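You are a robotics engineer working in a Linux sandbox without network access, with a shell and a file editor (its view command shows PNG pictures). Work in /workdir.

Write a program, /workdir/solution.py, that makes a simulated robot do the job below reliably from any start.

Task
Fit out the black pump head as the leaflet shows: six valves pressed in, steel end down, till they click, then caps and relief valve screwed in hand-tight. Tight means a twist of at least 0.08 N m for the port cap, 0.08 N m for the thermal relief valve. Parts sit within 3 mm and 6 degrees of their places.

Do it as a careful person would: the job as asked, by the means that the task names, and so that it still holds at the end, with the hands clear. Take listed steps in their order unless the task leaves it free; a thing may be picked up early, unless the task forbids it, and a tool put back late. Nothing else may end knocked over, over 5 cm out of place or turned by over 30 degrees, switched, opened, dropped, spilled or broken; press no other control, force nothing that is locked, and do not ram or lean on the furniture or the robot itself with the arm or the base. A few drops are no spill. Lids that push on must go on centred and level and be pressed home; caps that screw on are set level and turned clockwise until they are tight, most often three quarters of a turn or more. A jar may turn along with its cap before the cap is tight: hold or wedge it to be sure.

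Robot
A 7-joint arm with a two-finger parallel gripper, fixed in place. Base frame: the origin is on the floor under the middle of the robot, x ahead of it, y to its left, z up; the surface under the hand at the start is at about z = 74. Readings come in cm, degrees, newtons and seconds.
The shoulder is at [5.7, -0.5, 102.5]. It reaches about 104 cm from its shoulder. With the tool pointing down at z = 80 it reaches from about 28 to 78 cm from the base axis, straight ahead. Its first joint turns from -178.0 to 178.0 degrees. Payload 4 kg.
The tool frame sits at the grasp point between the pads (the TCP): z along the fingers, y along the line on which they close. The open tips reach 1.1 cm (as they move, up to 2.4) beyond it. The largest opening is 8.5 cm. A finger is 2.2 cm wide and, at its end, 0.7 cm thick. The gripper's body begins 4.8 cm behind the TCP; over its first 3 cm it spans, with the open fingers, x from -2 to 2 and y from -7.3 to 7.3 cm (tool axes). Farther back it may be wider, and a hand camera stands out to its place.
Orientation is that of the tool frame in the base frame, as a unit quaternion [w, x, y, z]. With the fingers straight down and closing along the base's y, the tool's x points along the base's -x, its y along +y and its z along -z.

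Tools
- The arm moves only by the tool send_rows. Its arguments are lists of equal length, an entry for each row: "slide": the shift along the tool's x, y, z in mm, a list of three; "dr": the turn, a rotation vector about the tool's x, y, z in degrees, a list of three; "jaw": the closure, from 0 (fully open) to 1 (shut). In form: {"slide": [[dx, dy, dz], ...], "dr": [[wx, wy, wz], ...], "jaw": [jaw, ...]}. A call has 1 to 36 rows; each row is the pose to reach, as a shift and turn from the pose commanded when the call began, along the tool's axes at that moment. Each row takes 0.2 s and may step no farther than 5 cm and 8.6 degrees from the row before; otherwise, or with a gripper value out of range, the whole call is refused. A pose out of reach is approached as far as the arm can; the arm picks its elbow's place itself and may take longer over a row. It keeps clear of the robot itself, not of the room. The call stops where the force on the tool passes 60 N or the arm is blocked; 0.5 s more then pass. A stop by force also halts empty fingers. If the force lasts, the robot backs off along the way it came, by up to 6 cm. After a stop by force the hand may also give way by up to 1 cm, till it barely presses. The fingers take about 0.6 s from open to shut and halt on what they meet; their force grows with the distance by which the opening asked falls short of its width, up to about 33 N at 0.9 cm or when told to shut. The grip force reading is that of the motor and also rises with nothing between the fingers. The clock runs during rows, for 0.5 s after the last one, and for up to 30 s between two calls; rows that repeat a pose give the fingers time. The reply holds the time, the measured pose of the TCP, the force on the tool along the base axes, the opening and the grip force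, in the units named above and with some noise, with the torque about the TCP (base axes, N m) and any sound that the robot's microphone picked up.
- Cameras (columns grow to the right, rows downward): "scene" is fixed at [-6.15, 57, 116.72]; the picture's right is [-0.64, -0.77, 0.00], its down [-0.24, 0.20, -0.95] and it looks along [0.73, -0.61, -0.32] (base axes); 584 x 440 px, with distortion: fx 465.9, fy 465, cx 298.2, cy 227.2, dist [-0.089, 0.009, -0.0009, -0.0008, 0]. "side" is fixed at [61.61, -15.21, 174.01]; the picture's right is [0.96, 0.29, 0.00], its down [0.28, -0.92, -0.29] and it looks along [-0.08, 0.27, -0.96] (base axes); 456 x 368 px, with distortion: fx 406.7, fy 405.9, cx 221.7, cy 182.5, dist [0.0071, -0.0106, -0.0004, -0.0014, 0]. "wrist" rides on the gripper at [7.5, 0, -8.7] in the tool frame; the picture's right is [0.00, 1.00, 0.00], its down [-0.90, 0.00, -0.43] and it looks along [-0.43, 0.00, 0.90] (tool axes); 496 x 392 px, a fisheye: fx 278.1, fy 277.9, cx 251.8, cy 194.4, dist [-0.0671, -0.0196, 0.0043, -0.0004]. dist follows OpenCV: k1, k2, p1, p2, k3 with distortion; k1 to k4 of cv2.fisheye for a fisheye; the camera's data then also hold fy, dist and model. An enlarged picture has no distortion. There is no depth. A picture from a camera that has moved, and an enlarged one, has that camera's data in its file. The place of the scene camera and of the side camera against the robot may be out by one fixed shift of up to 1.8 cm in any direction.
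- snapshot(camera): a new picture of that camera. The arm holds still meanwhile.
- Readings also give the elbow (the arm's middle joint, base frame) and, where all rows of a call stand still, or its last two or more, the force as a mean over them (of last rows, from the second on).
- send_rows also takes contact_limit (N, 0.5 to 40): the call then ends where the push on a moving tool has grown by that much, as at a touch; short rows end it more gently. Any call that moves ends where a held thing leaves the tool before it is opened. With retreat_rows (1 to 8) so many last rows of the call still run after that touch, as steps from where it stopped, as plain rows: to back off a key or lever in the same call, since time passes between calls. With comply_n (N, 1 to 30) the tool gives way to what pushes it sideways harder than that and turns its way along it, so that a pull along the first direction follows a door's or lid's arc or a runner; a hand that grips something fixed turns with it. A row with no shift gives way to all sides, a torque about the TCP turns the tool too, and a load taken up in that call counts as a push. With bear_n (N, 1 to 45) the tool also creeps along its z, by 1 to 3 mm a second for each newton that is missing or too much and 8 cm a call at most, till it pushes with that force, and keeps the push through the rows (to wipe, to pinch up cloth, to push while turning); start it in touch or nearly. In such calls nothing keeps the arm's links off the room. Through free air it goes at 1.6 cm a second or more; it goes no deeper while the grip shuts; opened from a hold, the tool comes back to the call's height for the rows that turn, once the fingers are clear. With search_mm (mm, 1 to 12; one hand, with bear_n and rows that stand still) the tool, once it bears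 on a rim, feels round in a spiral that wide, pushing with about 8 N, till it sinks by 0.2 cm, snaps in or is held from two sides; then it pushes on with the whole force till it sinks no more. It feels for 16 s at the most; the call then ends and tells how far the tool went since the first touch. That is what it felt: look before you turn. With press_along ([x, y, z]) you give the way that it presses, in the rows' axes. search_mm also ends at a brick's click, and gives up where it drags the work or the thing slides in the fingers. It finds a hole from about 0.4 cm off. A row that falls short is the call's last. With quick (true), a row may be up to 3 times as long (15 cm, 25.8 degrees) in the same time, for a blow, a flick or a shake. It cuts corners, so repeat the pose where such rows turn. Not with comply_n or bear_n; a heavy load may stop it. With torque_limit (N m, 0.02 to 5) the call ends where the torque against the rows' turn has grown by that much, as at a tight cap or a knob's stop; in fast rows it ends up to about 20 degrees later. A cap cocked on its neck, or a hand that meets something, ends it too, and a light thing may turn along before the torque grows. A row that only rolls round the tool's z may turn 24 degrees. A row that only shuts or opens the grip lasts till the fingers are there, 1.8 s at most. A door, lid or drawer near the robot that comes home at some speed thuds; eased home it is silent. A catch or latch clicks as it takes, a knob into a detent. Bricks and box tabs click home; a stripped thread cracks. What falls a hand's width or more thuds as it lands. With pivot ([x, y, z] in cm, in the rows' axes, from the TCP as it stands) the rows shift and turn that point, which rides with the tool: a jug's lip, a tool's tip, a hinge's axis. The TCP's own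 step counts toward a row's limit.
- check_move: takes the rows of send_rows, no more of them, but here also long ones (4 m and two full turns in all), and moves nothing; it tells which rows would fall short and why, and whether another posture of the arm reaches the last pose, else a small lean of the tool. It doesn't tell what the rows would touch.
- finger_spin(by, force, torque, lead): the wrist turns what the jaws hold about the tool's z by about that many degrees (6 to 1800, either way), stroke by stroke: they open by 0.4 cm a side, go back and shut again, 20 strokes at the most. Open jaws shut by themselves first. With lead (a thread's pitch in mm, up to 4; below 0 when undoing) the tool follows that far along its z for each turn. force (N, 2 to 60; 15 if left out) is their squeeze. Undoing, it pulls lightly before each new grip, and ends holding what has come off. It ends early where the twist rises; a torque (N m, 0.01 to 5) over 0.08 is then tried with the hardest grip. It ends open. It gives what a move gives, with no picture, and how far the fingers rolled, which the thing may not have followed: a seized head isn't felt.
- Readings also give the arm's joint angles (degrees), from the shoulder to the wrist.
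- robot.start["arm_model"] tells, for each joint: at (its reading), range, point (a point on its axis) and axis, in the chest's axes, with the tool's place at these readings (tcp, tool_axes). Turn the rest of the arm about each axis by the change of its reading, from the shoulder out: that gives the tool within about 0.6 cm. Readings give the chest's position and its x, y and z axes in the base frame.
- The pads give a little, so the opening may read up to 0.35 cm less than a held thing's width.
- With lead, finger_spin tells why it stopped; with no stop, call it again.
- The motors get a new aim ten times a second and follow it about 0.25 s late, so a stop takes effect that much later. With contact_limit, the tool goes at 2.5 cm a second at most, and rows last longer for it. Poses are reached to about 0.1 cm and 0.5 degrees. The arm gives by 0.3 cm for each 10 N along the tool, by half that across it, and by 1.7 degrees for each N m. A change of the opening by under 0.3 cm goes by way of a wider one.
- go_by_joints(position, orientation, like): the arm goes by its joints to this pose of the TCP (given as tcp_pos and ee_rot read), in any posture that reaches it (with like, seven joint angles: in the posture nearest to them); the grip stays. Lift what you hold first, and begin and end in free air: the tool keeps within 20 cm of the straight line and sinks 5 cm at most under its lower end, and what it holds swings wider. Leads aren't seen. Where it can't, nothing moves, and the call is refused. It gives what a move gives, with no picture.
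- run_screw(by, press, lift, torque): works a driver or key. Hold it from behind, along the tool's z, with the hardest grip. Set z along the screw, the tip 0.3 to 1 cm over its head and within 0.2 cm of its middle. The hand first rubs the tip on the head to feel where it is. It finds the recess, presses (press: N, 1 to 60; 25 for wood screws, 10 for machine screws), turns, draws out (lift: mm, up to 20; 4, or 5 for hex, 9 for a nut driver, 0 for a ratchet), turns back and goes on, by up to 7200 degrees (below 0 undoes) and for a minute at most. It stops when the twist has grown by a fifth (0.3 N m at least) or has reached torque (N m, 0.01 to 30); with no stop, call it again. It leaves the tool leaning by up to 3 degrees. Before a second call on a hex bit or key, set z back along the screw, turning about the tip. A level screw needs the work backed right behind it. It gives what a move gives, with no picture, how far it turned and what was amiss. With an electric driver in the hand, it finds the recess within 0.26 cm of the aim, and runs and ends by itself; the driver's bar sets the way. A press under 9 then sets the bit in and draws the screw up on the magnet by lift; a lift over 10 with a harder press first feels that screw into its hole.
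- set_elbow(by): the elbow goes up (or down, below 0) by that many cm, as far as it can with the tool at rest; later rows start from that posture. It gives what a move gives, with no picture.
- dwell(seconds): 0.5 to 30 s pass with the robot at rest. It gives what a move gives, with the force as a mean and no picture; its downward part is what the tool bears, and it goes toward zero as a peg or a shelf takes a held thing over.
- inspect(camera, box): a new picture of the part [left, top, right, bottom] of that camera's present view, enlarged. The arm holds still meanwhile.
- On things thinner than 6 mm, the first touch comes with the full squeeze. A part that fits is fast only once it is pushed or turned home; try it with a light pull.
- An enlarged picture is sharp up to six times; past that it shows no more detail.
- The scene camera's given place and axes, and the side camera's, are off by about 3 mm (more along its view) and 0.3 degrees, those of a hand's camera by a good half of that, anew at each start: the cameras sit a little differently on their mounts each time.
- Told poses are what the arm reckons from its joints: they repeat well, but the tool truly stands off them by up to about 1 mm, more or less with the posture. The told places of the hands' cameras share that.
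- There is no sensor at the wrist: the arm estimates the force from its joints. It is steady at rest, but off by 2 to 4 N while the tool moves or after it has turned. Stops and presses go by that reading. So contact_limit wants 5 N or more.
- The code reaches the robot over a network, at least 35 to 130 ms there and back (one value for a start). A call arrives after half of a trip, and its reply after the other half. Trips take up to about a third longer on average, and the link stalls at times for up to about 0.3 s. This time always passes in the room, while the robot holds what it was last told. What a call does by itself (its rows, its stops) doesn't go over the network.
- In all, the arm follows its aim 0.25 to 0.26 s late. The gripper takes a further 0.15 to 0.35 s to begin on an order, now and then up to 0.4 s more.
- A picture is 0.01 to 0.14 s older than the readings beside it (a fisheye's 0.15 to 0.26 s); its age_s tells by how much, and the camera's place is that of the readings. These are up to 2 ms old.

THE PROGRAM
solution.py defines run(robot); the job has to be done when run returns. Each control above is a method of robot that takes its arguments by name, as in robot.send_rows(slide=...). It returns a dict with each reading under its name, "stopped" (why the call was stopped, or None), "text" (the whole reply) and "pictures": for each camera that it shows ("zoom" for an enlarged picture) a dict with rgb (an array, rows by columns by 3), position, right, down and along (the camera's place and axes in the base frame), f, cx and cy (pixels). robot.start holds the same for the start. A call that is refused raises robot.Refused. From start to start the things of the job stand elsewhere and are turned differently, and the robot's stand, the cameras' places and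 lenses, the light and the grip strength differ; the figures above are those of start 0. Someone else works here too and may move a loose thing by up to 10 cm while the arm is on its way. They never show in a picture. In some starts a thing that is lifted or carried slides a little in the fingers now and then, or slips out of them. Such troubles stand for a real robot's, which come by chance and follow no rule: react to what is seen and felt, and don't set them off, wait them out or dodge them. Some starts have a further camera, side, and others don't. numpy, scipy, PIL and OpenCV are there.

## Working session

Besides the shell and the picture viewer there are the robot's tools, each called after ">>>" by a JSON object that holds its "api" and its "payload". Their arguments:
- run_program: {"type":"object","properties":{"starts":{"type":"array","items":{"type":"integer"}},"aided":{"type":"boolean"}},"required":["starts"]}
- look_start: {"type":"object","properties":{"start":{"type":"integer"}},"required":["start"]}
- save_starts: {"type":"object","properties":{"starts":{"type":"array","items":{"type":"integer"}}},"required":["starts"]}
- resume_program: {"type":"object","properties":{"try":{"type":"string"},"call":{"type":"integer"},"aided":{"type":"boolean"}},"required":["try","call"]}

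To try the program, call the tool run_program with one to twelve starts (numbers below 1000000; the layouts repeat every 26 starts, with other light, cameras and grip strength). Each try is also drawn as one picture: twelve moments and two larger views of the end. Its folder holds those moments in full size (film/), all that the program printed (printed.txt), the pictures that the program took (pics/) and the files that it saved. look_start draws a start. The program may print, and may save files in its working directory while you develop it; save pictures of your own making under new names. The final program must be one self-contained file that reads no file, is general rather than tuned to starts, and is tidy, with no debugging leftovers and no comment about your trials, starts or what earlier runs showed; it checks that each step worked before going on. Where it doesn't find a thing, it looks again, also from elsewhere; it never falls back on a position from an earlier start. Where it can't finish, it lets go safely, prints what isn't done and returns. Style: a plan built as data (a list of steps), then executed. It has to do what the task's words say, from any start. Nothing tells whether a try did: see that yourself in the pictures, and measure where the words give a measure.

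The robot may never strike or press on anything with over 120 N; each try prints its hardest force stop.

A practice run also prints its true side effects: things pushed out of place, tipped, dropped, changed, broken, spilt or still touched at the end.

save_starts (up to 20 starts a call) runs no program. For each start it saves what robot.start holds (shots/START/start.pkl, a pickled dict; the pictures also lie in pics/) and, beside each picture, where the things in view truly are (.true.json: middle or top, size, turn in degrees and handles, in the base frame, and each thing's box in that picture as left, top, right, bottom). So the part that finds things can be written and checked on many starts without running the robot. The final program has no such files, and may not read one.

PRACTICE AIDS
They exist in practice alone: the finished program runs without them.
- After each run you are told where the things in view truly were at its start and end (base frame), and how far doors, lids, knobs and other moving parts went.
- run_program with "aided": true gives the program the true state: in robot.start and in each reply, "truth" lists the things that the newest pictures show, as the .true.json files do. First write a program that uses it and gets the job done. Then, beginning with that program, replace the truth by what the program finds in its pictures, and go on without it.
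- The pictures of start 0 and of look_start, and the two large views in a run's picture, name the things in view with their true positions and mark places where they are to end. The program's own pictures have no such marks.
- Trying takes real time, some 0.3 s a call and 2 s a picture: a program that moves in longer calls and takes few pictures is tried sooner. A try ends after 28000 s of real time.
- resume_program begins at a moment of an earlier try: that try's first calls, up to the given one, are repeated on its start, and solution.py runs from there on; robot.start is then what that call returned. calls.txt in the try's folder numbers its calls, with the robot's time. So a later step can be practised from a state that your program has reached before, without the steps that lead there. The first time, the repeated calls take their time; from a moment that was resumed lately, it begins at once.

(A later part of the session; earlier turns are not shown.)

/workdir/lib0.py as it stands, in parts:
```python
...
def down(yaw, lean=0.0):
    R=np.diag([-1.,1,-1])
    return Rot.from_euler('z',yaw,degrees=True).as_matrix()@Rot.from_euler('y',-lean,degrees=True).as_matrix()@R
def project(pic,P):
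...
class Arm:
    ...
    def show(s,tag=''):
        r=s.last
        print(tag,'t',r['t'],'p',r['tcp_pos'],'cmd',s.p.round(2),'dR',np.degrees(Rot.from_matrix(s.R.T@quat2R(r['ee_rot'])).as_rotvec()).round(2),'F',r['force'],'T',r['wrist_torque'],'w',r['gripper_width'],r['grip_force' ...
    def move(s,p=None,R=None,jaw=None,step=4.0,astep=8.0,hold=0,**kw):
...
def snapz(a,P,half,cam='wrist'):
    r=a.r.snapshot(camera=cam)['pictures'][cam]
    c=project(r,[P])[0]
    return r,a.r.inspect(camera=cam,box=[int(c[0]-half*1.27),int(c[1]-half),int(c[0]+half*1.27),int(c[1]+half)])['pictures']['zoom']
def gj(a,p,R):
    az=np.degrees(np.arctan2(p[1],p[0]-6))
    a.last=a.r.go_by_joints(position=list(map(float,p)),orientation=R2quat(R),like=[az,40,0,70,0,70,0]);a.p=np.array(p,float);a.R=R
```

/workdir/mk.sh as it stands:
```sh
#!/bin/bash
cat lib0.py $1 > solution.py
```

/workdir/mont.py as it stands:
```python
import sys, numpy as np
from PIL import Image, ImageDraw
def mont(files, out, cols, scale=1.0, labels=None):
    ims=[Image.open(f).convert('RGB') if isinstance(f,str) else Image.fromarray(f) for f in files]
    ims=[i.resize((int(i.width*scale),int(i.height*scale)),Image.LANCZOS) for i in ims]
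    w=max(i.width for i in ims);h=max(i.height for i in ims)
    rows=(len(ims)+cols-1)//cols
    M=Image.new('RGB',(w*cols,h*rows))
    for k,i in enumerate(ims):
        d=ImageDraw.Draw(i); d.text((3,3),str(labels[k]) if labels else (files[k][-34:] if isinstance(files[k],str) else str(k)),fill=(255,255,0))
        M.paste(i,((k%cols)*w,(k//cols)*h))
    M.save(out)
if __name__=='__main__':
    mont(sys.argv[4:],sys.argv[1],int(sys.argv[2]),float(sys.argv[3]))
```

View /workdir/v/a.png

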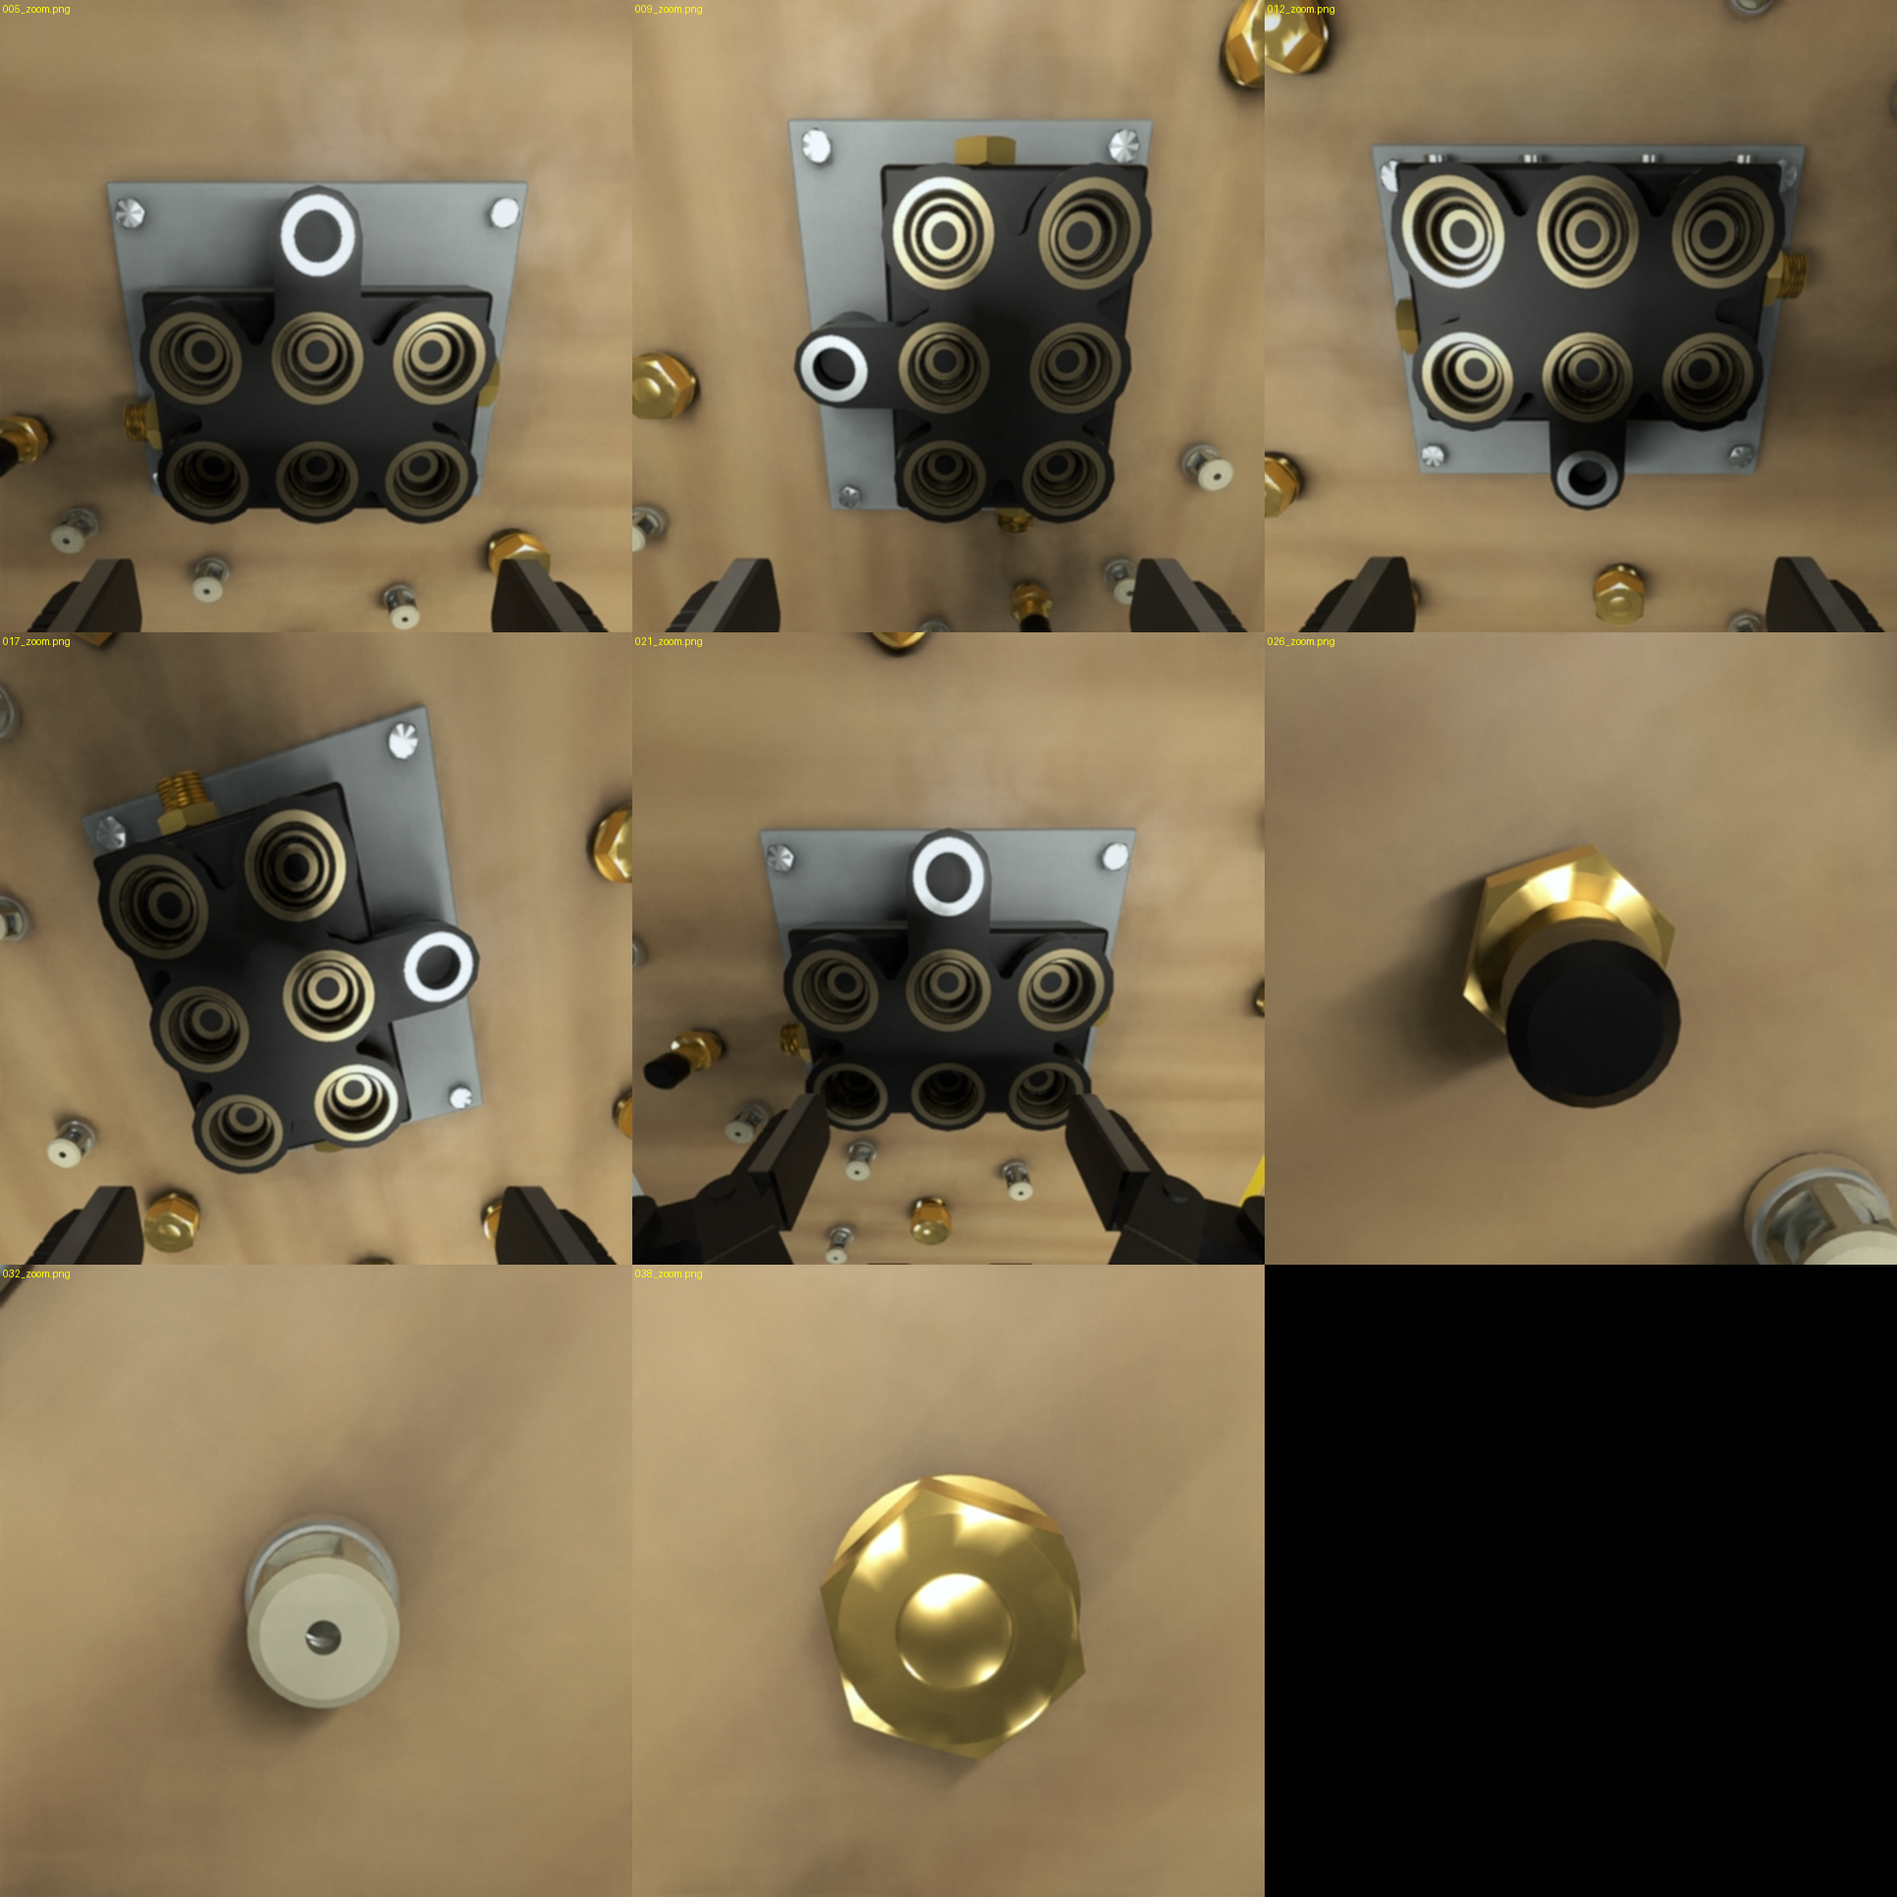

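View /workdir/v/b.png

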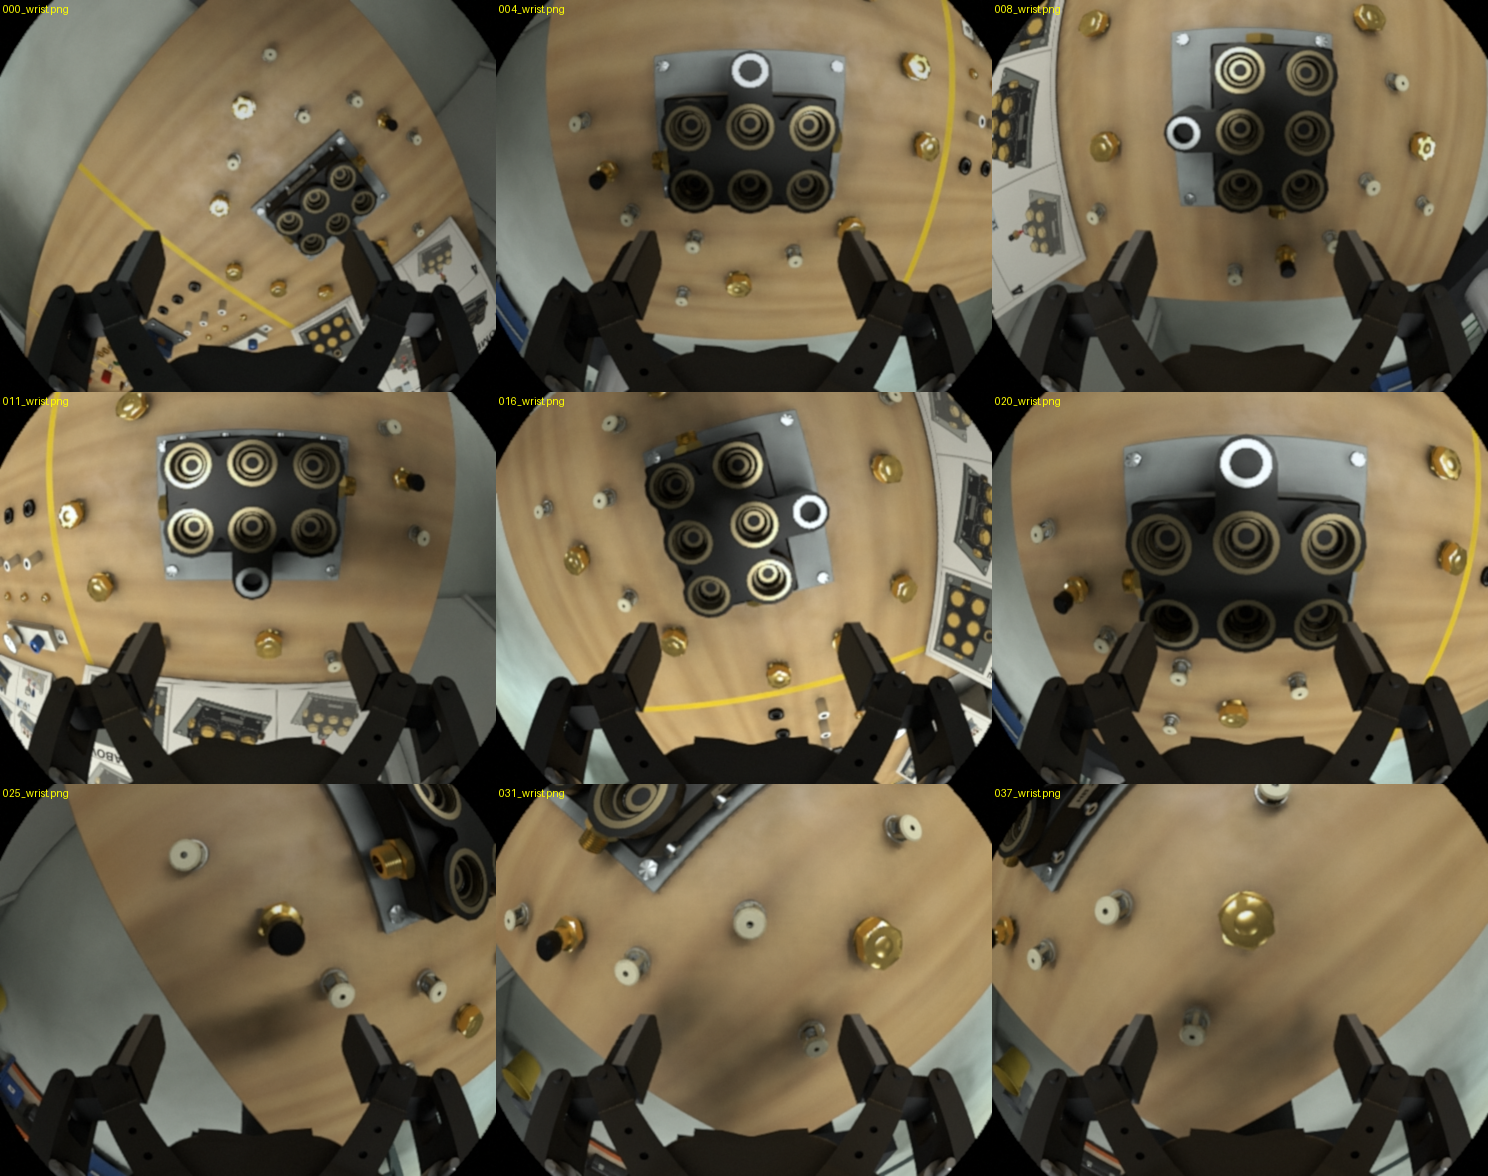

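```bash
cd /workdir; cat > an1.py <<'E'
from lib0 import *
from scipy.optimize import least_squares
from scipy.ndimage import map_coordinates
pics=pickle.load(open('runs/004_start0/pics.pkl','rb'))
Z=pics[1::2]
for z in Z: print({k:(v if k!='rgb' else v.shape) for k,v in z.items()})
def ray(pic,uv):
    x=(uv[0]-pic['cx'])/pic['f'];y=(uv[1]-pic['cy'])/pic['f']
    d=x*pic['right']+y*pic['down']+pic['along'];return d/np.linalg.norm(d)
def tri(obs):
    A=np.zeros((3,3));b=np.zeros(3)
    for pic,uv in obs:
        d=ray(pic,uv);M=np.eye(3)-np.outer(d,d);A+=M;b+=M@pic['position']
    return np.linalg.solve(A,b)
s=1.3;W=644
obs=[(Z[0],np.array([323,239])/s),(Z[1],np.array([849-W,374])/s),(Z[2],np.array([1617-2*W,486])/s),(Z[3],np.array([446,984-W])/s),(Z[4],np.array([966-W,892-W])/s)]
print('relief',tri(obs))
obs=[(Z[0],np.array([323,364])/s),(Z[1],np.array([961-W,374])/s),(Z[2],np.array([1617-2*W,384])/s),(Z[3],np.array([335,1013-W])/s),(Z[4],np.array([966-W,1009-W])/s)]
print('mid',tri(obs))
obs=[(Z[0],np.array([323,487])/s),(Z[1],np.array([1095-W,374])/s),(Z[2],np.array([1617-2*W,236])/s),(Z[3],np.array([208,1048-W])/s),(Z[4],np.array([966-W,1114-W])/s)]
print('mid2',tri(obs))
obs=[(Z[0],np.array([323,358])/s),(Z[1],np.array([961-W,367])/s),(Z[2],np.array([1617-2*W,376])/s),(Z[3],np.array([333,1007-W])/s),(Z[4],np.array([966-W,1000-W])/s)]
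print('floor',tri(obs))
obs=[(Z[0],np.array([206,358])/s),(Z[1],np.array([961-W,472])/s),(Z[2],np.array([1730-2*W,376])/s),(Z[3],np.array([301,883-W])/s),(Z[4],np.array([860-W,1000-W])/s)]
print('floor',tri(obs))
obs=[(Z[0],np.array([537,185])/s),(Z[1],np.array([804-W,123])/s),(Z[2],np.array([1447-2*W,481])/s),(Z[3],np.array([490,1125-W])/s),(Z[4],np.array([1157-W,845-W])/s)]
print('corner',tri(obs))
obs=[(Z[0],np.array([109,185])/s),(Z[1],np.array([847-W,518])/s),(Z[2],np.array([1787-2*W,481])/s),(Z[3],np.array([432,719-W])/s),(Z[4],np.array([774-W,845-W])/s)]
print('corner',tri(obs))
obs=[(Z[1],np.array([1174-W,123])/s),(Z[2],np.array([1398-2*W,148])/s)]
print('corner',tri(obs))
E
python3 an1.py
```

```text
{'position': array([66.56, 18.77, 99.3 ]), 'right': array([ 7.052e-01, -7.090e-01,  4.000e-04]), 'down': array([-0.6395, -0.6356,  0.4324]), 'along': array([-0.3063, -0.3052, -0.9017]), 'f': 405.0, 'cx': 244.8, 'cy': 382.0, 'age_s': 0.234, 'rgb': (496, 496, 3)}
{'position': array([66.61, 12.34, 99.34]), 'right': array([-0.7075, -0.7067, -0.0018]), 'down': array([-0.6383,  0.6379,  0.4309]), 'along': array([-0.3033,  0.3061, -0.9024]), 'f': 405.0, 'cx': 249.7, 'cy': 381.8, 'age_s': 0.232, 'rgb': (496, 496, 3)}
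{'position': array([60.2, 12.4, 99.3]), 'right': array([-0.7075,  0.7067, -0.0015]), 'down': array([0.6376, 0.6391, 0.4303]), 'along': array([ 0.3051,  0.3035, -0.9027]), 'f': 406.2, 'cx': 252.3, 'cy': 380.3, 'age_s': 0.24, 'rgb': (496, 496, 3)}
{'position': array([61.07, 19.49, 99.33]), 'right': array([0.868 , 0.4966, 0.0035]), 'down': array([ 0.4466, -0.7835,  0.4321]), 'along': array([ 0.2174, -0.3735, -0.9018]), 'f': 407.4, 'cx': 247.3, 'cy': 377.8, 'age_s': 0.229, 'rgb': (496, 496, 3)}
{'position': array([66.61, 18.75, 93.34]), 'right': array([ 7.037e-01, -7.105e-01,  5.000e-04]), 'down': array([-0.6414, -0.635 ,  0.4306]), 'along': array([-0.3056, -0.3033, -0.9026]), 'f': 272.3, 'cx': 244.9, 'cy': 324.4, 'age_s': 0.238, 'rgb': (496, 496, 3)}
{'position': array([52.76, 25.43, 89.85]), 'right': array([ 0.3407, -0.9402, -0.0012]), 'down': array([-0.8501, -0.3086,  0.4269]), 'along': array([-0.4017, -0.1444, -0.9043]), 'f': 986.6, 'cx': 131.5, 'cy': 450.6, 'age_s': 0.241, 'rgb': (496, 496, 3)}
{'position': array([53.56, 10.68, 89.87]), 'right': array([-0.0012, -1.    ,  0.0012]), 'down': array([-0.9033,  0.0016,  0.4291]), 'along': array([-4.291e-01, -6.000e-04, -9.033e-01]), 'f': 989.5, 'cx': 245.0, 'cy': 485.8, 'age_s': 0.257, 'rgb': (496, 496, 3)}
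{'position': array([52.46,  2.92, 89.86]), 'right': array([-1.2e-03, -1.0e+00,  9.0e-04]), 'down': array([-0.9032,  0.0015,  0.4292]), 'along': array([-4.292e-01, -4.000e-04, -9.032e-01]), 'f': 989.5, 'cx': 241.0, 'cy': 486.0, 'age_s': 0.257, 'rgb': (496, 496, 3)}
relief [66.76920856 18.79937939 79.23521303]
mid [63.74596525 15.78390375 79.18721831]
mid2 [60.14057597 12.16951004 79.21800227]
floor [63.74729786 15.76986632 77.89973283]
floor [60.45525467 19.07664106 77.81330513]
corner [74.3429822  13.96879365 74.39452349]
corner [61.95898592 26.49977566 74.12750105]
corner [63.98544655  3.69394524 74.28531372]
```

```bash
cd /workdir; cat > an2.py <<'E'
from lib0 import *
from mont import mont
from scipy.optimize import least_squares
from scipy.ndimage import map_coordinates
pics=pickle.load(open('runs/004_start0/pics.pkl','rb'))
Z=pics[1::2]
def ortho(pic,c,z,half,res,yaw=0):
    n=int(2*half/res);u=(np.arange(n)-(n-1)/2)*res
    X,Y=np.meshgrid(u,-u);a=np.radians(yaw)
    P=np.c_[c[0]+X.ravel()*np.cos(a)-Y.ravel()*np.sin(a),c[1]+X.ravel()*np.sin(a)+Y.ravel()*np.cos(a),np.full(n*n,z)]
    uv=project(pic,P).astype(np.float32).reshape(n,n,2)
    return cv2.remap(pic['rgb'],uv[...,0],uv[...,1],cv2.INTER_CUBIC)
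if __name__=='__main__':
    ims=[]
    for z in Z[:4]:
        im=ortho(z,[63.75,15.78],79.2,9,0.025,-45).copy()
        for k in range(-9,10):
            cv2.line(im,(360+40*k,0),(360+40*k,8),(255,0,0));cv2.line(im,(0,360+40*k),(8,360+40*k),(255,0,0))
        ims.append(im)
    mont(ims,'v/a.png',2)
    # radial profile
    for z,c in ((Z[1],[67.05,12.47]),(Z[2],[60.14,12.17]),(Z[0],[66.77,18.8])):
        r=np.arange(0,2.5,0.05);t=np.linspace(0,2*np.pi,90,endpoint=False)
        P=np.stack([c[0]+r[:,None]*np.cos(t),c[1]+r[:,None]*np.sin(t),np.full((len(r),90),79.2)],-1)
        uv=project(z,P.reshape(-1,3));g=map_coordinates(z['rgb'].mean(2),[uv[:,1],uv[:,0]],order=1).reshape(len(r),90)
        print([(round(float(a),2),int(b)) for a,b in zip(r,np.median(g,1))])
E
python3 an2.py
cat > e3.py <<'E'
def run(robot):
    a=Arm(robot)
    pics=[]
    gj(a,[56,10,92],down(180+15));a.show()
    for j in (0.2,0.4,0.6,0.7,0.8,0.9,1.0,0.55):
        a.move(jaw=j,hold=3);a.show(f'jaw {j}')
    V=np.array([50.2,10.6]);P=np.array([60.14,12.17])
    a.move([*V,84],down(225));a.move([*V,77.95],step=1.5,contact_limit=8);a.show('at valve')
    a.move(jaw=1.0);a.show('grip')
    a.move(hold=2);a.show('grip')
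    a.move([*V,86]);a.show('lift')
    pics+=snapz(a,a.p+[0,0,-2],50)
    a.move([*P,84.2],hold=2);a.show('above')
    pics+=snapz(a,a.p+[0,0,-2],50)
    for z in np.arange(83.2,81.2,-0.2):
        a.move([*P,z],hold=2);a.show('down')
        if a.last['force'][2]>25: break
    pics+=snapz(a,a.p+[0,0,-2],50)
    print([t for t in a.last.get('truth',[]) if t['centre'][2]>77])
    a.move(jaw=0.65);a.show('open')
    a.move([*P,86]);a.show('up')
    r=robot.snapshot(camera='wrist');print([t for t in r.get('truth',[]) if t['centre'][2]>77])
    a.move(jaw=1)
    a.move([*P,83.4]);a.show('above')
    for z in np.arange(83.0,81.4,-0.2):
        a.move([*P,z],hold=2);a.show('press')
        if a.last['force'][2]>35: break
    a.move([*P,86]);a.show('up')
    r=robot.snapshot(camera='wrist');print([t for t in r.get('truth',[]) if t['centre'][2]>77])
    pics+=snapz(a,[*P,79],50)
    pics+=snapz(a,[*P,79],30,'scene')
    pickle.dump(pics,open('pics.pkl','wb'))
E
./mk.sh e3.py
```

```text
[(0.0, 78), (0.05, 78), (0.1, 78), (0.15, 78), (0.2, 78), (0.25, 78), (0.3, 77), (0.35, 77), (0.4, 91), (0.45, 166), (0.5, 222), (0.55, 230), (0.6, 217), (0.65, 212), (0.7, 205), (0.75, 135), (0.8, 61), (0.85, 76), (0.9, 83), (0.95, 70), (1.0, 146), (1.05, 128), (1.1, 105), (1.15, 116), (1.2, 62), (1.25, 60), (1.3, 61), (1.35, 56), (1.4, 107), (1.45, 189), (1.5, 216), (1.55, 218), (1.6, 217), (1.65, 189), (1.7, 157), (1.75, 123), (1.8, 90), (1.85, 82), (1.9, 72), (1.95, 69), (2.0, 69), (2.05, 69), (2.1, 65), (2.15, 63), (2.2, 61), (2.25, 61), (2.3, 60), (2.35, 60), (2.4, 60), (2.45, 60)]
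[(0.0, 51), (0.05, 50), (0.1, 50), (0.15, 50), (0.2, 49), (0.25, 48), (0.3, 51), (0.35, 52), (0.4, 62), (0.45, 104), (0.5, 115), (0.55, 124), (0.6, 110), (0.65, 106), (0.7, 93), (0.75, 70), (0.8, 37), (0.85, 56), (0.9, 58), (0.95, 40), (1.0, 69), (1.05, 47), (1.1, 45), (1.15, 49), (1.2, 35), (1.25, 47), (1.3, 44), (1.35, 39), (1.4, 62), (1.45, 99), (1.5, 109), (1.55, 124), (1.6, 127), (1.65, 103), (1.7, 81), (1.75, 64), (1.8, 62), (1.85, 60), (1.9, 55), (1.95, 48), (2.0, 45), (2.05, 46), (2.1, 47), (2.15, 47), (2.2, 48), (2.25, 49), (2.3, 49), (2.35, 50), (2.4, 50), (2.45, 49)]
[(0.0, 74), (0.05, 74), (0.1, 75), (0.15, 75), (0.2, 75), (0.25, 75), (0.3, 75), (0.35, 76), (0.4, 76), (0.45, 75), (0.5, 75), (0.55, 73), (0.6, 72), (0.65, 71), (0.7, 73), (0.75, 78), (0.8, 120), (0.85, 199), (0.9, 234), (0.95, 237), (1.0, 237), (1.05, 237), (1.1, 237), (1.15, 237), (1.2, 235), (1.25, 204), (1.3, 130), (1.35, 92), (1.4, 82), (1.45, 86), (1.5, 86), (1.55, 85), (1.6, 83), (1.65, 82), (1.7, 82), (1.75, 86), (1.8, 90), (1.85, 98), (1.9, 101), (1.95, 109), (2.0, 113), (2.05, 115), (2.1, 118), (2.15, 118), (2.2, 117), (2.25, 117), (2.3, 119), (2.35, 118), (2.4, 118), (2.45, 119)]
```

>>> {"api": "run_program", "payload": {"starts": [0], "aided": true}}

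```text
start 0: the program ran to its end; ended at 62 s after 50 calls; force stops 0; side effects: none; picture: runs/005_start0/film.png
truly, at the start (base frame, cm): check valve middle [42.0, 6.2, 75.2], turned -104.0 degrees; check valve middle [52.0, 28.7, 75.2], turned -118.0 degrees; check valve middle [56.6, 1.4, 75.2], turned -36.0 degrees; check valve middle [68.8, 34.4, 75.2], turned -63.0 degrees; check valve middle [50.2, 10.6, 75.2], turned -26.0 degrees; check valve middle [47.5, 17.9, 75.2], turned -148.0 degrees; port cap middle [76.2, 0.9, 75.1], turned -146.0 degrees; port cap middle [80.5, 8.7, 75.1], turned 46.0 degrees; port cap middle [49.1, 2.8, 75.1], turned 102.0 degrees; port cap middle [72.3, 26.8, 75.1], turned -104.0 degrees; port cap middle [63.3, -0.7, 75.1], turned -97.0 degrees; port cap middle [82.3, 17.9, 75.1], turned 27.0 degrees; thermal relief valve middle [49.9, 22.8, 76.1], turned -172.0 degrees; oil seal middle [81.0, -6.8, 74.4], turned 140.0 degrees; ceramic plunger middle [85.5, -1.8, 75.5], turned 140.0 degrees
truly, at the end (base frame, cm): check valve middle [42.0, 6.2, 75.2], turned -104.0 degrees; check valve middle [52.0, 28.7, 75.2], turned -118.0 degrees; check valve middle [56.6, 1.4, 75.2], turned -36.0 degrees; check valve middle [68.8, 34.4, 75.2], turned -63.0 degrees; check valve middle [60.3, 12.2, 79.5], turned -26.0 degrees; check valve middle [47.5, 17.9, 75.2], turned -148.0 degrees; port cap middle [76.2, 0.9, 75.1], turned -146.0 degrees; port cap middle [80.5, 8.7, 75.1], turned 46.0 degrees; port cap middle [49.1, 2.8, 75.1], turned 102.0 degrees; port cap middle [72.3, 26.8, 75.1], turned -104.0 degrees; port cap middle [63.3, -0.7, 75.1], turned -97.0 degrees; port cap middle [82.3,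 17.9, 75.1], turned 27.0 degrees; thermal relief valve middle [49.9, 22.8, 76.1], turned -172.0 degrees; oil seal middle [81.0, -6.8, 74.4], turned 140.0 degrees; ceramic plunger middle [85.5, -1.8, 75.5], turned 140.0 degrees; plunger nut middle [90.0, 2.2, 74.6], turned 140.0 degrees
6] cmd [60.14 12.17 83.4 ] dR [-0.19  0.17 -0.18] F [-0.9, -0.3, -1.3] T [-0.03, -0.29, 0.0] w 0.0 25.1 stop None ["joints allow a turn about the tool's z of: [250.0, -180.0]"]
press t 52.0 p [60.14, 12.15, 83.05] cmd [60.14 12.17 83.  ] dR [-0.19  0.17 -0.03] F [0.0, -1.0, 1.7] T [-0.01, -0.14, 0.01] w 0.0 25.6 stop None ['mean force: [-0.34, -1.0, 1.7]', "joints allow a turn about the tool's z of: [250.0, -180.0]"]
press t 53.3 p [60.13, 12.16, 83.04] cmd [60.14 12.17 82.8 ] dR [-0.19  0.17 -0.03] F [-1.5, -1.3, 5.9] T [-0.03, -0.02, -0.03] w 0.0 23.4 stop None ['mean force: [-1.61, -1.43, 5.69]', "joints allow a turn about the tool's z of: [250.0, -180.0]"]
press t 54.5 p [60.13, 12.16, 83.04] cmd [60.14 12.17 82.6 ] dR [-0.19  0.17 -0.03] F [-2.4, -1.9, 8.7] T [-0.07, 0.02, -0.08] w 0.0 23.1 stop None ['mean force: [-2.49, -1.93, 8.56]', "joints allow a turn about the tool's z of: [250.0, -180.0]"]
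press t 55.7 p [60.14, 12.16, 83.04] cmd [60.14 12.17 82.4 ] dR [-0.3   0.12 -0.18] F [-3.6, -2.1, 12.2] T [-0.08, 0.03, -0.07] w 0.0 23.0 stop None ['mean force: [-3.51, -2.14, 11.75]', "joints allow a turn about the tool's z of: [250.0, -180.0]"]
press t 56.9 p [60.15, 12.16, 83.04] cmd [60.14 12.17 82.2 ] dR [-0.34  0.23 -0.18] F [-3.9, -2.4, 13.3] T [-0.08, 0.13, -0.06] w 0.0 23.3 stop None ['mean force: [-4.06, -2.31, 13.64]', "joints allow a turn about the tool's z of: [250.0, -180.0]"]
press t 58.1 p [60.17, 12.15, 83.04] cmd [60.14 12.17 82.  ] dR [-0.34  0.23 -0.18] F [-5.3, -3.2, 16.8] T [0.04, 0.07, -0.09] w 0.0 22.6 stop None ['mean force: [-5.29, -3.04, 16.97]', "joints allow a turn about the tool's z of: [250.0, -180.0]"]
press t 59.3 p [60.18, 12.11, 83.04] cmd [60.14 12.17 81.8 ] dR [-0.39  0.34 -0.18] F [-5.3, -4.7, 21.5] T [-0.05, 0.23, -0.09] w 0.0 22.8 stop None ['mean force: [-5.81, -4.16, 20.28]', "joints allow a turn about the tool's z of: [250.0, -180.0]"]
press t 60.5 p [60.2, 12.08, 83.07] cmd [60.14 12.17 81.6 ] dR [-0.49  0.29 -0.18] F [-5.6, -4.5, 22.0] T [-0.1, 0.23, -0.07] w 0.0 22.9 stop None ['mean force: [-5.71, -4.82, 22.58]', "joints allow a turn about the tool's z of: [250.0, -180.0]"]
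up t 61.5 p [60.12, 12.2, 85.98] cmd [60.14 12.17 86.  ] dR [-0.19  0.17 -0.03] F [-0.3, 0.9, -0.5] T [-0.23, -0.07, -0.08] w 0.0 24.9 stop None ["joints allow a turn about the tool's z of: [240.0, -180.0]"]
[{'name': 'check valve', 'centre': [60.3, 12.2, 79.5], 'size': [1.9, 1.9, 2.4], 'yaw': -26.0, 'tilt': 0, 'foot_top_z': [78.3, 80.7]}]
```

View /workdir/v/a.png

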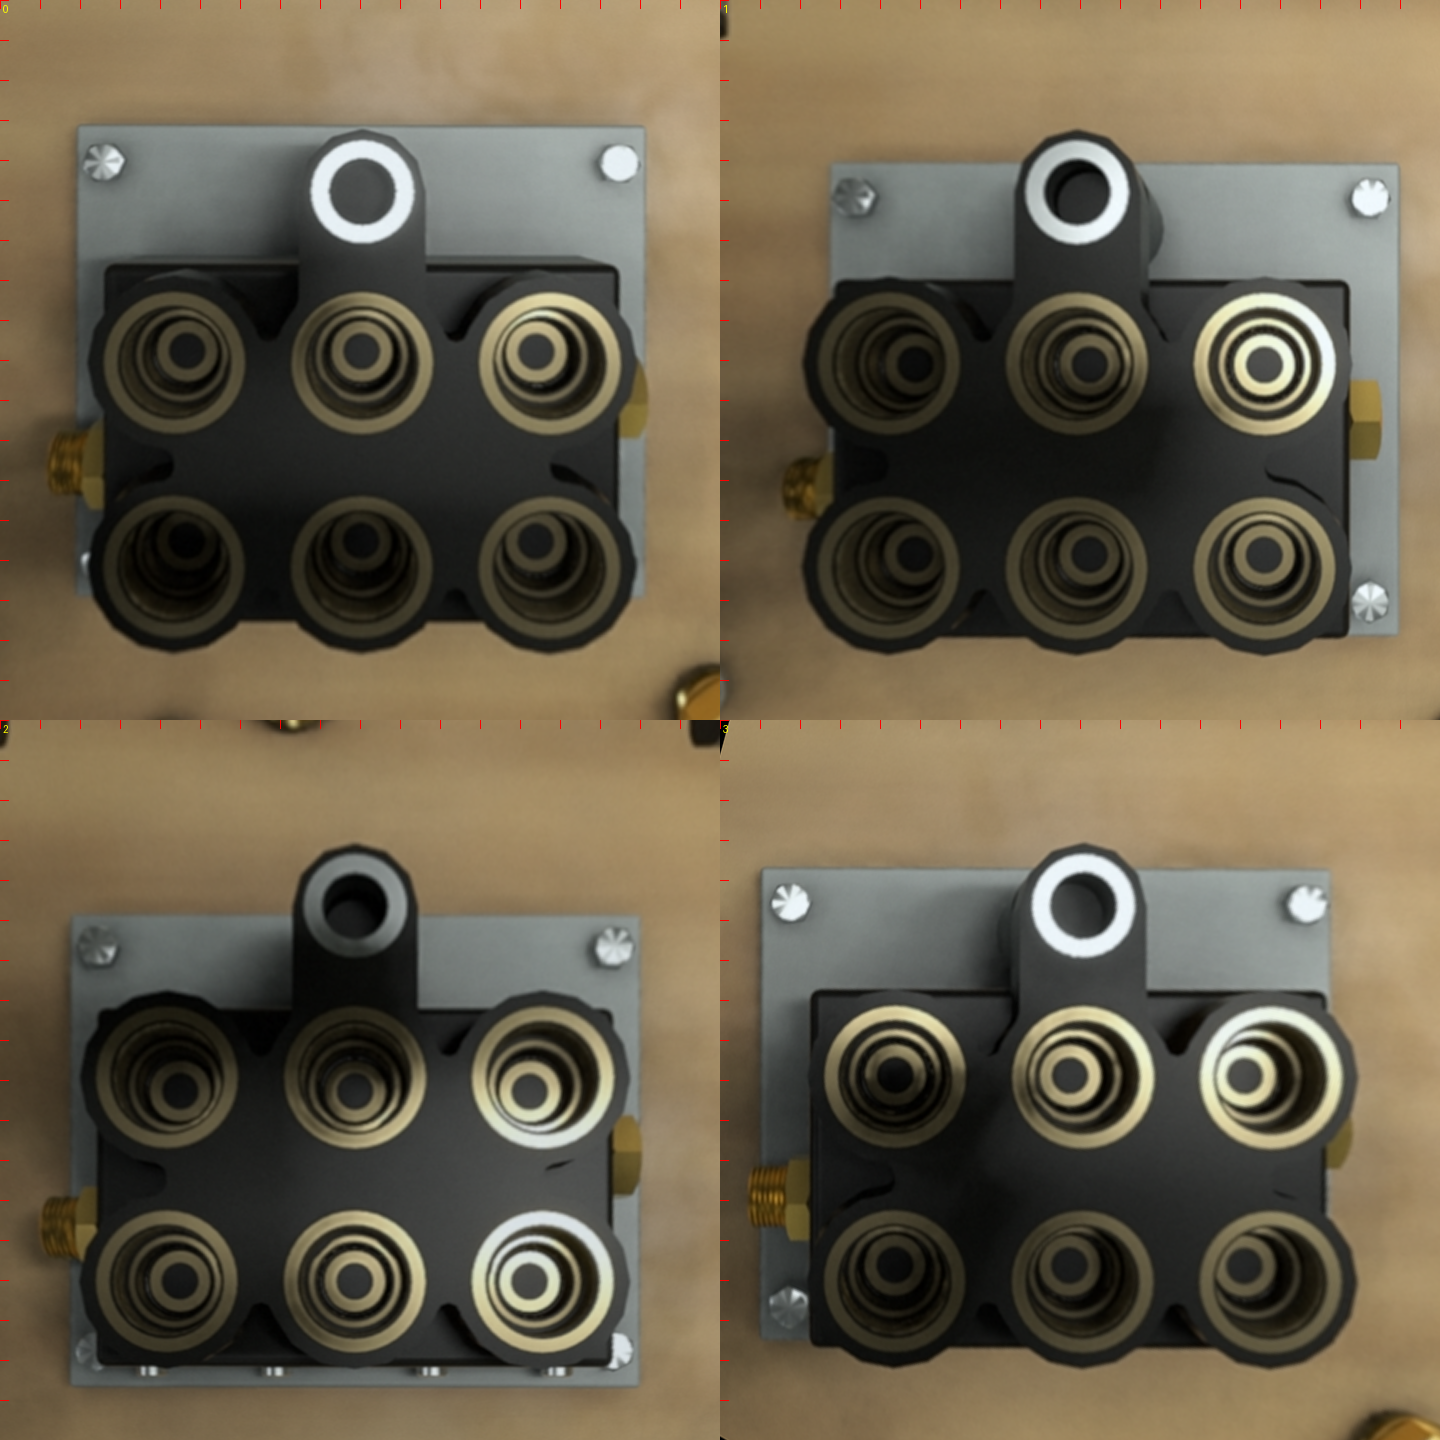

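```bash
cd /workdir; sed -e 's/"joints allow[^"]*"//' runs/005_start0/printed.txt | cut -c1-260; cd runs/005_start0/pics; python3 /workdir/mont.py /workdir/v/a.png 3 1.2 $(ls *_zoom.png)
```

```text
 t 8.4 p [56.01, 10.01, 91.98] cmd [56. 10. 92.] dR [ 0.    0.   -0.06] F [0.6, -3.3, -3.8] T [0.16, 0.23, 0.2] w 8.51 0.0 stop None []
jaw 0.2 t 10.2 p [56.01, 10.01, 91.98] cmd [56. 10. 92.] dR [ 0.    0.   -0.06] F [0.5, -3.9, -3.3] T [0.25, 0.3, 0.2] w 6.78 0.1 stop None ['mean force: [0.76, -3.68, -3.33]', ]
jaw 0.4 t 12.0 p [56.01, 10.01, 91.97] cmd [56. 10. 92.] dR [ 0.    0.   -0.06] F [0.4, -4.2, -3.4] T [0.3, 0.31, 0.2] w 5.12 0.0 stop None ['mean force: [0.52, -4.02, -3.33]', ]
jaw 0.6 t 14.0 p [56.01, 10.01, 91.97] cmd [56. 10. 92.] dR [ 0.    0.   -0.06] F [0.2, -3.9, -3.4] T [0.23, 0.23, 0.22] w 3.46 0.1 stop None ['mean force: [0.26, -4.08, -3.47]', ]
jaw 0.7 t 15.8 p [56.01, 10.01, 91.97] cmd [56. 10. 92.] dR [ 0.    0.   -0.06] F [0.0, -4.2, -3.1] T [0.27, 0.2, 0.19] w 2.53 0.1 stop None ['mean force: [0.22, -4.07, -3.21]', ]
jaw 0.8 t 17.4 p [56.01, 10.01, 91.97] cmd [56. 10. 92.] dR [ 0.    0.   -0.06] F [-0.1, -4.2, -3.0] T [0.23, 0.13, 0.23] w 1.73 0.0 stop None ['mean force: [-0.05, -4.19, -3.07]', ]
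jaw 0.9 t 19.2 p [56.01, 10.01, 91.97] cmd [56. 10. 92.] dR [ 0.    0.   -0.06] F [0.1, -4.4, -2.8] T [0.21, 0.18, 0.17] w 0.83 0.1 stop None ['mean force: [-0.02, -4.23, -2.97]', ]
jaw 1.0 t 21.0 p [56.01, 10.01, 91.97] cmd [56. 10. 92.] dR [ 0.    0.   -0.06] F [0.5, -4.4, -3.1] T [0.19, 0.24, 0.16] w 0.0 26.4 stop None ['mean force: [0.29, -4.45, -2.97]', ]
jaw 0.55 t 22.8 p [56.01, 10.01, 91.97] cmd [56. 10. 92.] dR [ 0.    0.   -0.06] F [0.2, -4.2, -3.3] T [0.13, 0.2, 0.2] w 3.81 0.0 stop None ['mean force: [0.37, -4.28, -3.28]', ]
at valve t 27.2 p [50.18, 10.56, 77.91] cmd [50.2  10.6  77.95] dR [-0.02 -0.26 -0.03] F [-0.2, 0.4, 2.1] T [-0.1, -0.07, -0.02] w 3.81 0.1 stop None []
grip t 28.6 p [50.17, 10.56, 77.91] cmd [50.2  10.6  77.95] dR [-0.02 -0.26 -0.03] F [-0.4, 0.3, 2.0] T [-0.06, -0.12, 0.05] w 1.63 33.2 stop None ['mean force: [-0.29, 0.34, 2.1]', ]
grip t 29.8 p [50.17, 10.56, 77.91] cmd [50.2  10.6  77.95] dR [-0.02 -0.26 -0.03] F [-0.5, 0.4, 1.7] T [-0.03, -0.15, 0.06] w 1.63 32.7 stop None ['mean force: [-0.52, 0.37, 1.83]', ]
lift t 31.0 p [50.15, 10.55, 86.06] cmd [50.2 10.6 86. ] dR [-0.02 -0.26 -0.03] F [1.4, 0.5, -0.4] T [-0.19, 0.17, -0.26] w 1.63 32.4 stop None []
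above t 32.8 p [60.14, 12.12, 84.19] cmd [60.14 12.17 84.2 ] dR [-0.02 -0.26 -0.03] F [1.3, -2.2, 0.5] T [0.13, 0.14, -0.18] w 1.63 33.2 stop None ['mean force: [1.7, -1.66, 0.61]', ]
down t 34.2 p [60.11, 12.22, 83.2] cmd [60.14 12.17 83.2 ] dR [-0.02 -0.26 -0.03] F [0.8, 0.4, -0.4] T [-0.08, -0.01, -0.06] w 1.63 32.7 stop None ['mean force: [1.26, 0.51, -0.41]', ]
down t 35.4 p [60.13, 12.24, 83.02] cmd [60.14 12.17 83.  ] dR [-0.02 -0.26 -0.03] F [0.5, 0.9, 1.0] T [-0.33, 0.0, -0.08] w 1.63 32.9 stop None ['mean force: [0.21, 0.83, 0.72]', ]
down t 36.6 p [60.13, 12.21, 82.8] cmd [60.14 12.17 82.8 ] dR [-0.02 -0.26 -0.03] F [0.8, -1.6, 0.5] T [0.1, -0.01, -0.18] w 1.63 33.1 stop None ['mean force: [0.83, -1.14, 0.88]', ]
down t 37.8 p [60.17, 12.21, 82.7] cmd [60.14 12.17 82.6 ] dR [ 0.04 -0.11 -0.03] F [1.4, -2.1, 2.8] T [0.09, 0.01, -0.12] w 1.63 32.6 stop None ['mean force: [1.48, -1.67, 2.5]', ]
down t 39.0 p [60.23, 12.18, 82.42] cmd [60.14 12.17 82.4 ] dR [-0.04  0.11 -0.03] F [3.6, -0.6, 2.1] T [0.02, -0.11, -0.18] w 1.63 32.7 stop None ['mean force: [2.91, -1.17, 3.72]', ]
down t 40.2 p [60.2, 12.18, 82.29] cmd [60.14 12.17 82.2 ] dR [-0.15  0.06 -0.03] F [3.9, -0.5, 2.3] T [0.05, -0.22, -0.05] w 1.63 32.8 stop None ['mean force: [3.97, -0.42, 2.32]', ]
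down t 41.4 p [60.26, 12.19, 82.2] cmd [60.14 12.17 82.  ] dR [-0.15  0.06 -0.03] F [3.0, -0.2, 4.4] T [-0.05, -0.23, -0.02] w 1.63 32.9 stop None ['mean force: [3.32, -0.18, 4.51]', , 'heard: snap']
down t 42.6 p [60.26, 12.19, 82.2] cmd [60.14 12.17 81.8 ] dR [-0.15  0.06 -0.03] F [1.6, -0.7, 7.6] T [-0.03, -0.2, -0.02] w 1.63 32.4 stop None ['mean force: [1.67, -0.64, 7.6]', ]
down t 43.8 p [60.26, 12.19, 82.2] cmd [60.14 12.17 81.6 ] dR [-0.15  0.06 -0.03] F [0.3, -1.2, 10.9] T [0.04, -0.2, -0.03] w 1.63 33.1 stop None ['mean force: [0.43, -1.24, 10.93]', ]
down t 45.0 p [60.27, 12.19, 82.2] cmd [60.14 12.17 81.4 ] dR [-0.15  0.06 -0.03] F [-0.8, -1.8, 14.2] T [0.05, -0.12, -0.04] w 1.63 33.0 stop None ['mean force: [-0.75, -1.58, 14.06]', ]
[{'name': 'check valve', 'centre': [60.3, 12.2, 79.5], 'size': [1.9, 1.9, 2.4], 'yaw': -26.0, 'tilt': 0, 'foot_top_z': [78.3, 80.7]}]
open t 47.6 p [60.26, 12.19, 82.2] cmd [60.14 12.17 81.4 ] dR [-0.15  0.06 -0.18] F [-0.1, -1.1, 1.0] T [0.07, -0.07, 0.0] w 3.01 0.0 stop None ['mean force: [0.22, -1.19, 1.51]', ]
up t 48.7 p [60.11, 12.18, 86.0] cmd [60.14 12.17 86.  ] dR [-0.19  0.17 -0.03] F [-0.5, 0.2, 0.7] T [-0.25, -0.09, -0.14] w 3.01 0.0 stop None []
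[{'name': 'check valve', 'centre': [60.3, 12.2, 79.5], 'size': [1.9, 1.9, 2.4], 'yaw': -26.0, 'tilt': 0, 'foot_top_z': [78.3, 80.7]}]
above t 50.8 p [60.11, 12.22, 83.46] cmd [60.14 12.17 83.4 ] dR [-0.19  0.17 -0.18] F [-0.9, -0.3, -1.3] T [-0.03, -0.29, 0.0] w 0.0 25.1 stop None []
press t 52.0 p [60.14, 12.15, 83.05] cmd [60.14 12.17 83.  ] dR [-0.19  0.17 -0.03] F [0.0, -1.0, 1.7] T [-0.01, -0.14, 0.01] w 0.0 25.6 stop None ['mean force: [-0.34, -1.0, 1.7]', ]
press t 53.3 p [60.13, 12.16, 83.04] cmd [60.14 12.17 82.8 ] dR [-0.19  0.17 -0.03] F [-1.5, -1.3, 5.9] T [-0.03, -0.02, -0.03] w 0.0 23.4 stop None ['mean force: [-1.61, -1.43, 5.69]', ]
press t 54.5 p [60.13, 12.16, 83.04] cmd [60.14 12.17 82.6 ] dR [-0.19  0.17 -0.03] F [-2.4, -1.9, 8.7] T [-0.07, 0.02, -0.08] w 0.0 23.1 stop None ['mean force: [-2.49, -1.93, 8.56]', ]
press t 55.7 p [60.14, 12.16, 83.04] cmd [60.14 12.17 82.4 ] dR [-0.3   0.12 -0.18] F [-3.6, -2.1, 12.2] T [-0.08, 0.03, -0.07] w 0.0 23.0 stop None ['mean force: [-3.51, -2.14, 11.75]', ]
press t 56.9 p [60.15, 12.16, 83.04] cmd [60.14 12.17 82.2 ] dR [-0.34  0.23 -0.18] F [-3.9, -2.4, 13.3] T [-0.08, 0.13, -0.06] w 0.0 23.3 stop None ['mean force: [-4.06, -2.31, 13.64]', ]
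press t 58.1 p [60.17, 12.15, 83.04] cmd [60.14 12.17 82.  ] dR [-0.34  0.23 -0.18] F [-5.3, -3.2, 16.8] T [0.04, 0.07, -0.09] w 0.0 22.6 stop None ['mean force: [-5.29, -3.04, 16.97]', ]
press t 59.3 p [60.18, 12.11, 83.04] cmd [60.14 12.17 81.8 ] dR [-0.39  0.34 -0.18] F [-5.3, -4.7, 21.5] T [-0.05, 0.23, -0.09] w 0.0 22.8 stop None ['mean force: [-5.81, -4.16, 20.28]', ]
press t 60.5 p [60.2, 12.08, 83.07] cmd [60.14 12.17 81.6 ] dR [-0.49  0.29 -0.18] F [-5.6, -4.5, 22.0] T [-0.1, 0.23, -0.07] w 0.0 22.9 stop None ['mean force: [-5.71, -4.82, 22.58]', ]
up t 61.5 p [60.12, 12.2, 85.98] cmd [60.14 12.17 86.  ] dR [-0.19  0.17 -0.03] F [-0.3, 0.9, -0.5] T [-0.23, -0.07, -0.08] w 0.0 24.9 stop None []
[{'name': 'check valve', 'centre': [60.3, 12.2, 79.5], 'size': [1.9, 1.9, 2.4], 'yaw': -26.0, 'tilt': 0, 'foot_top_z': [78.3, 80.7]}]
```

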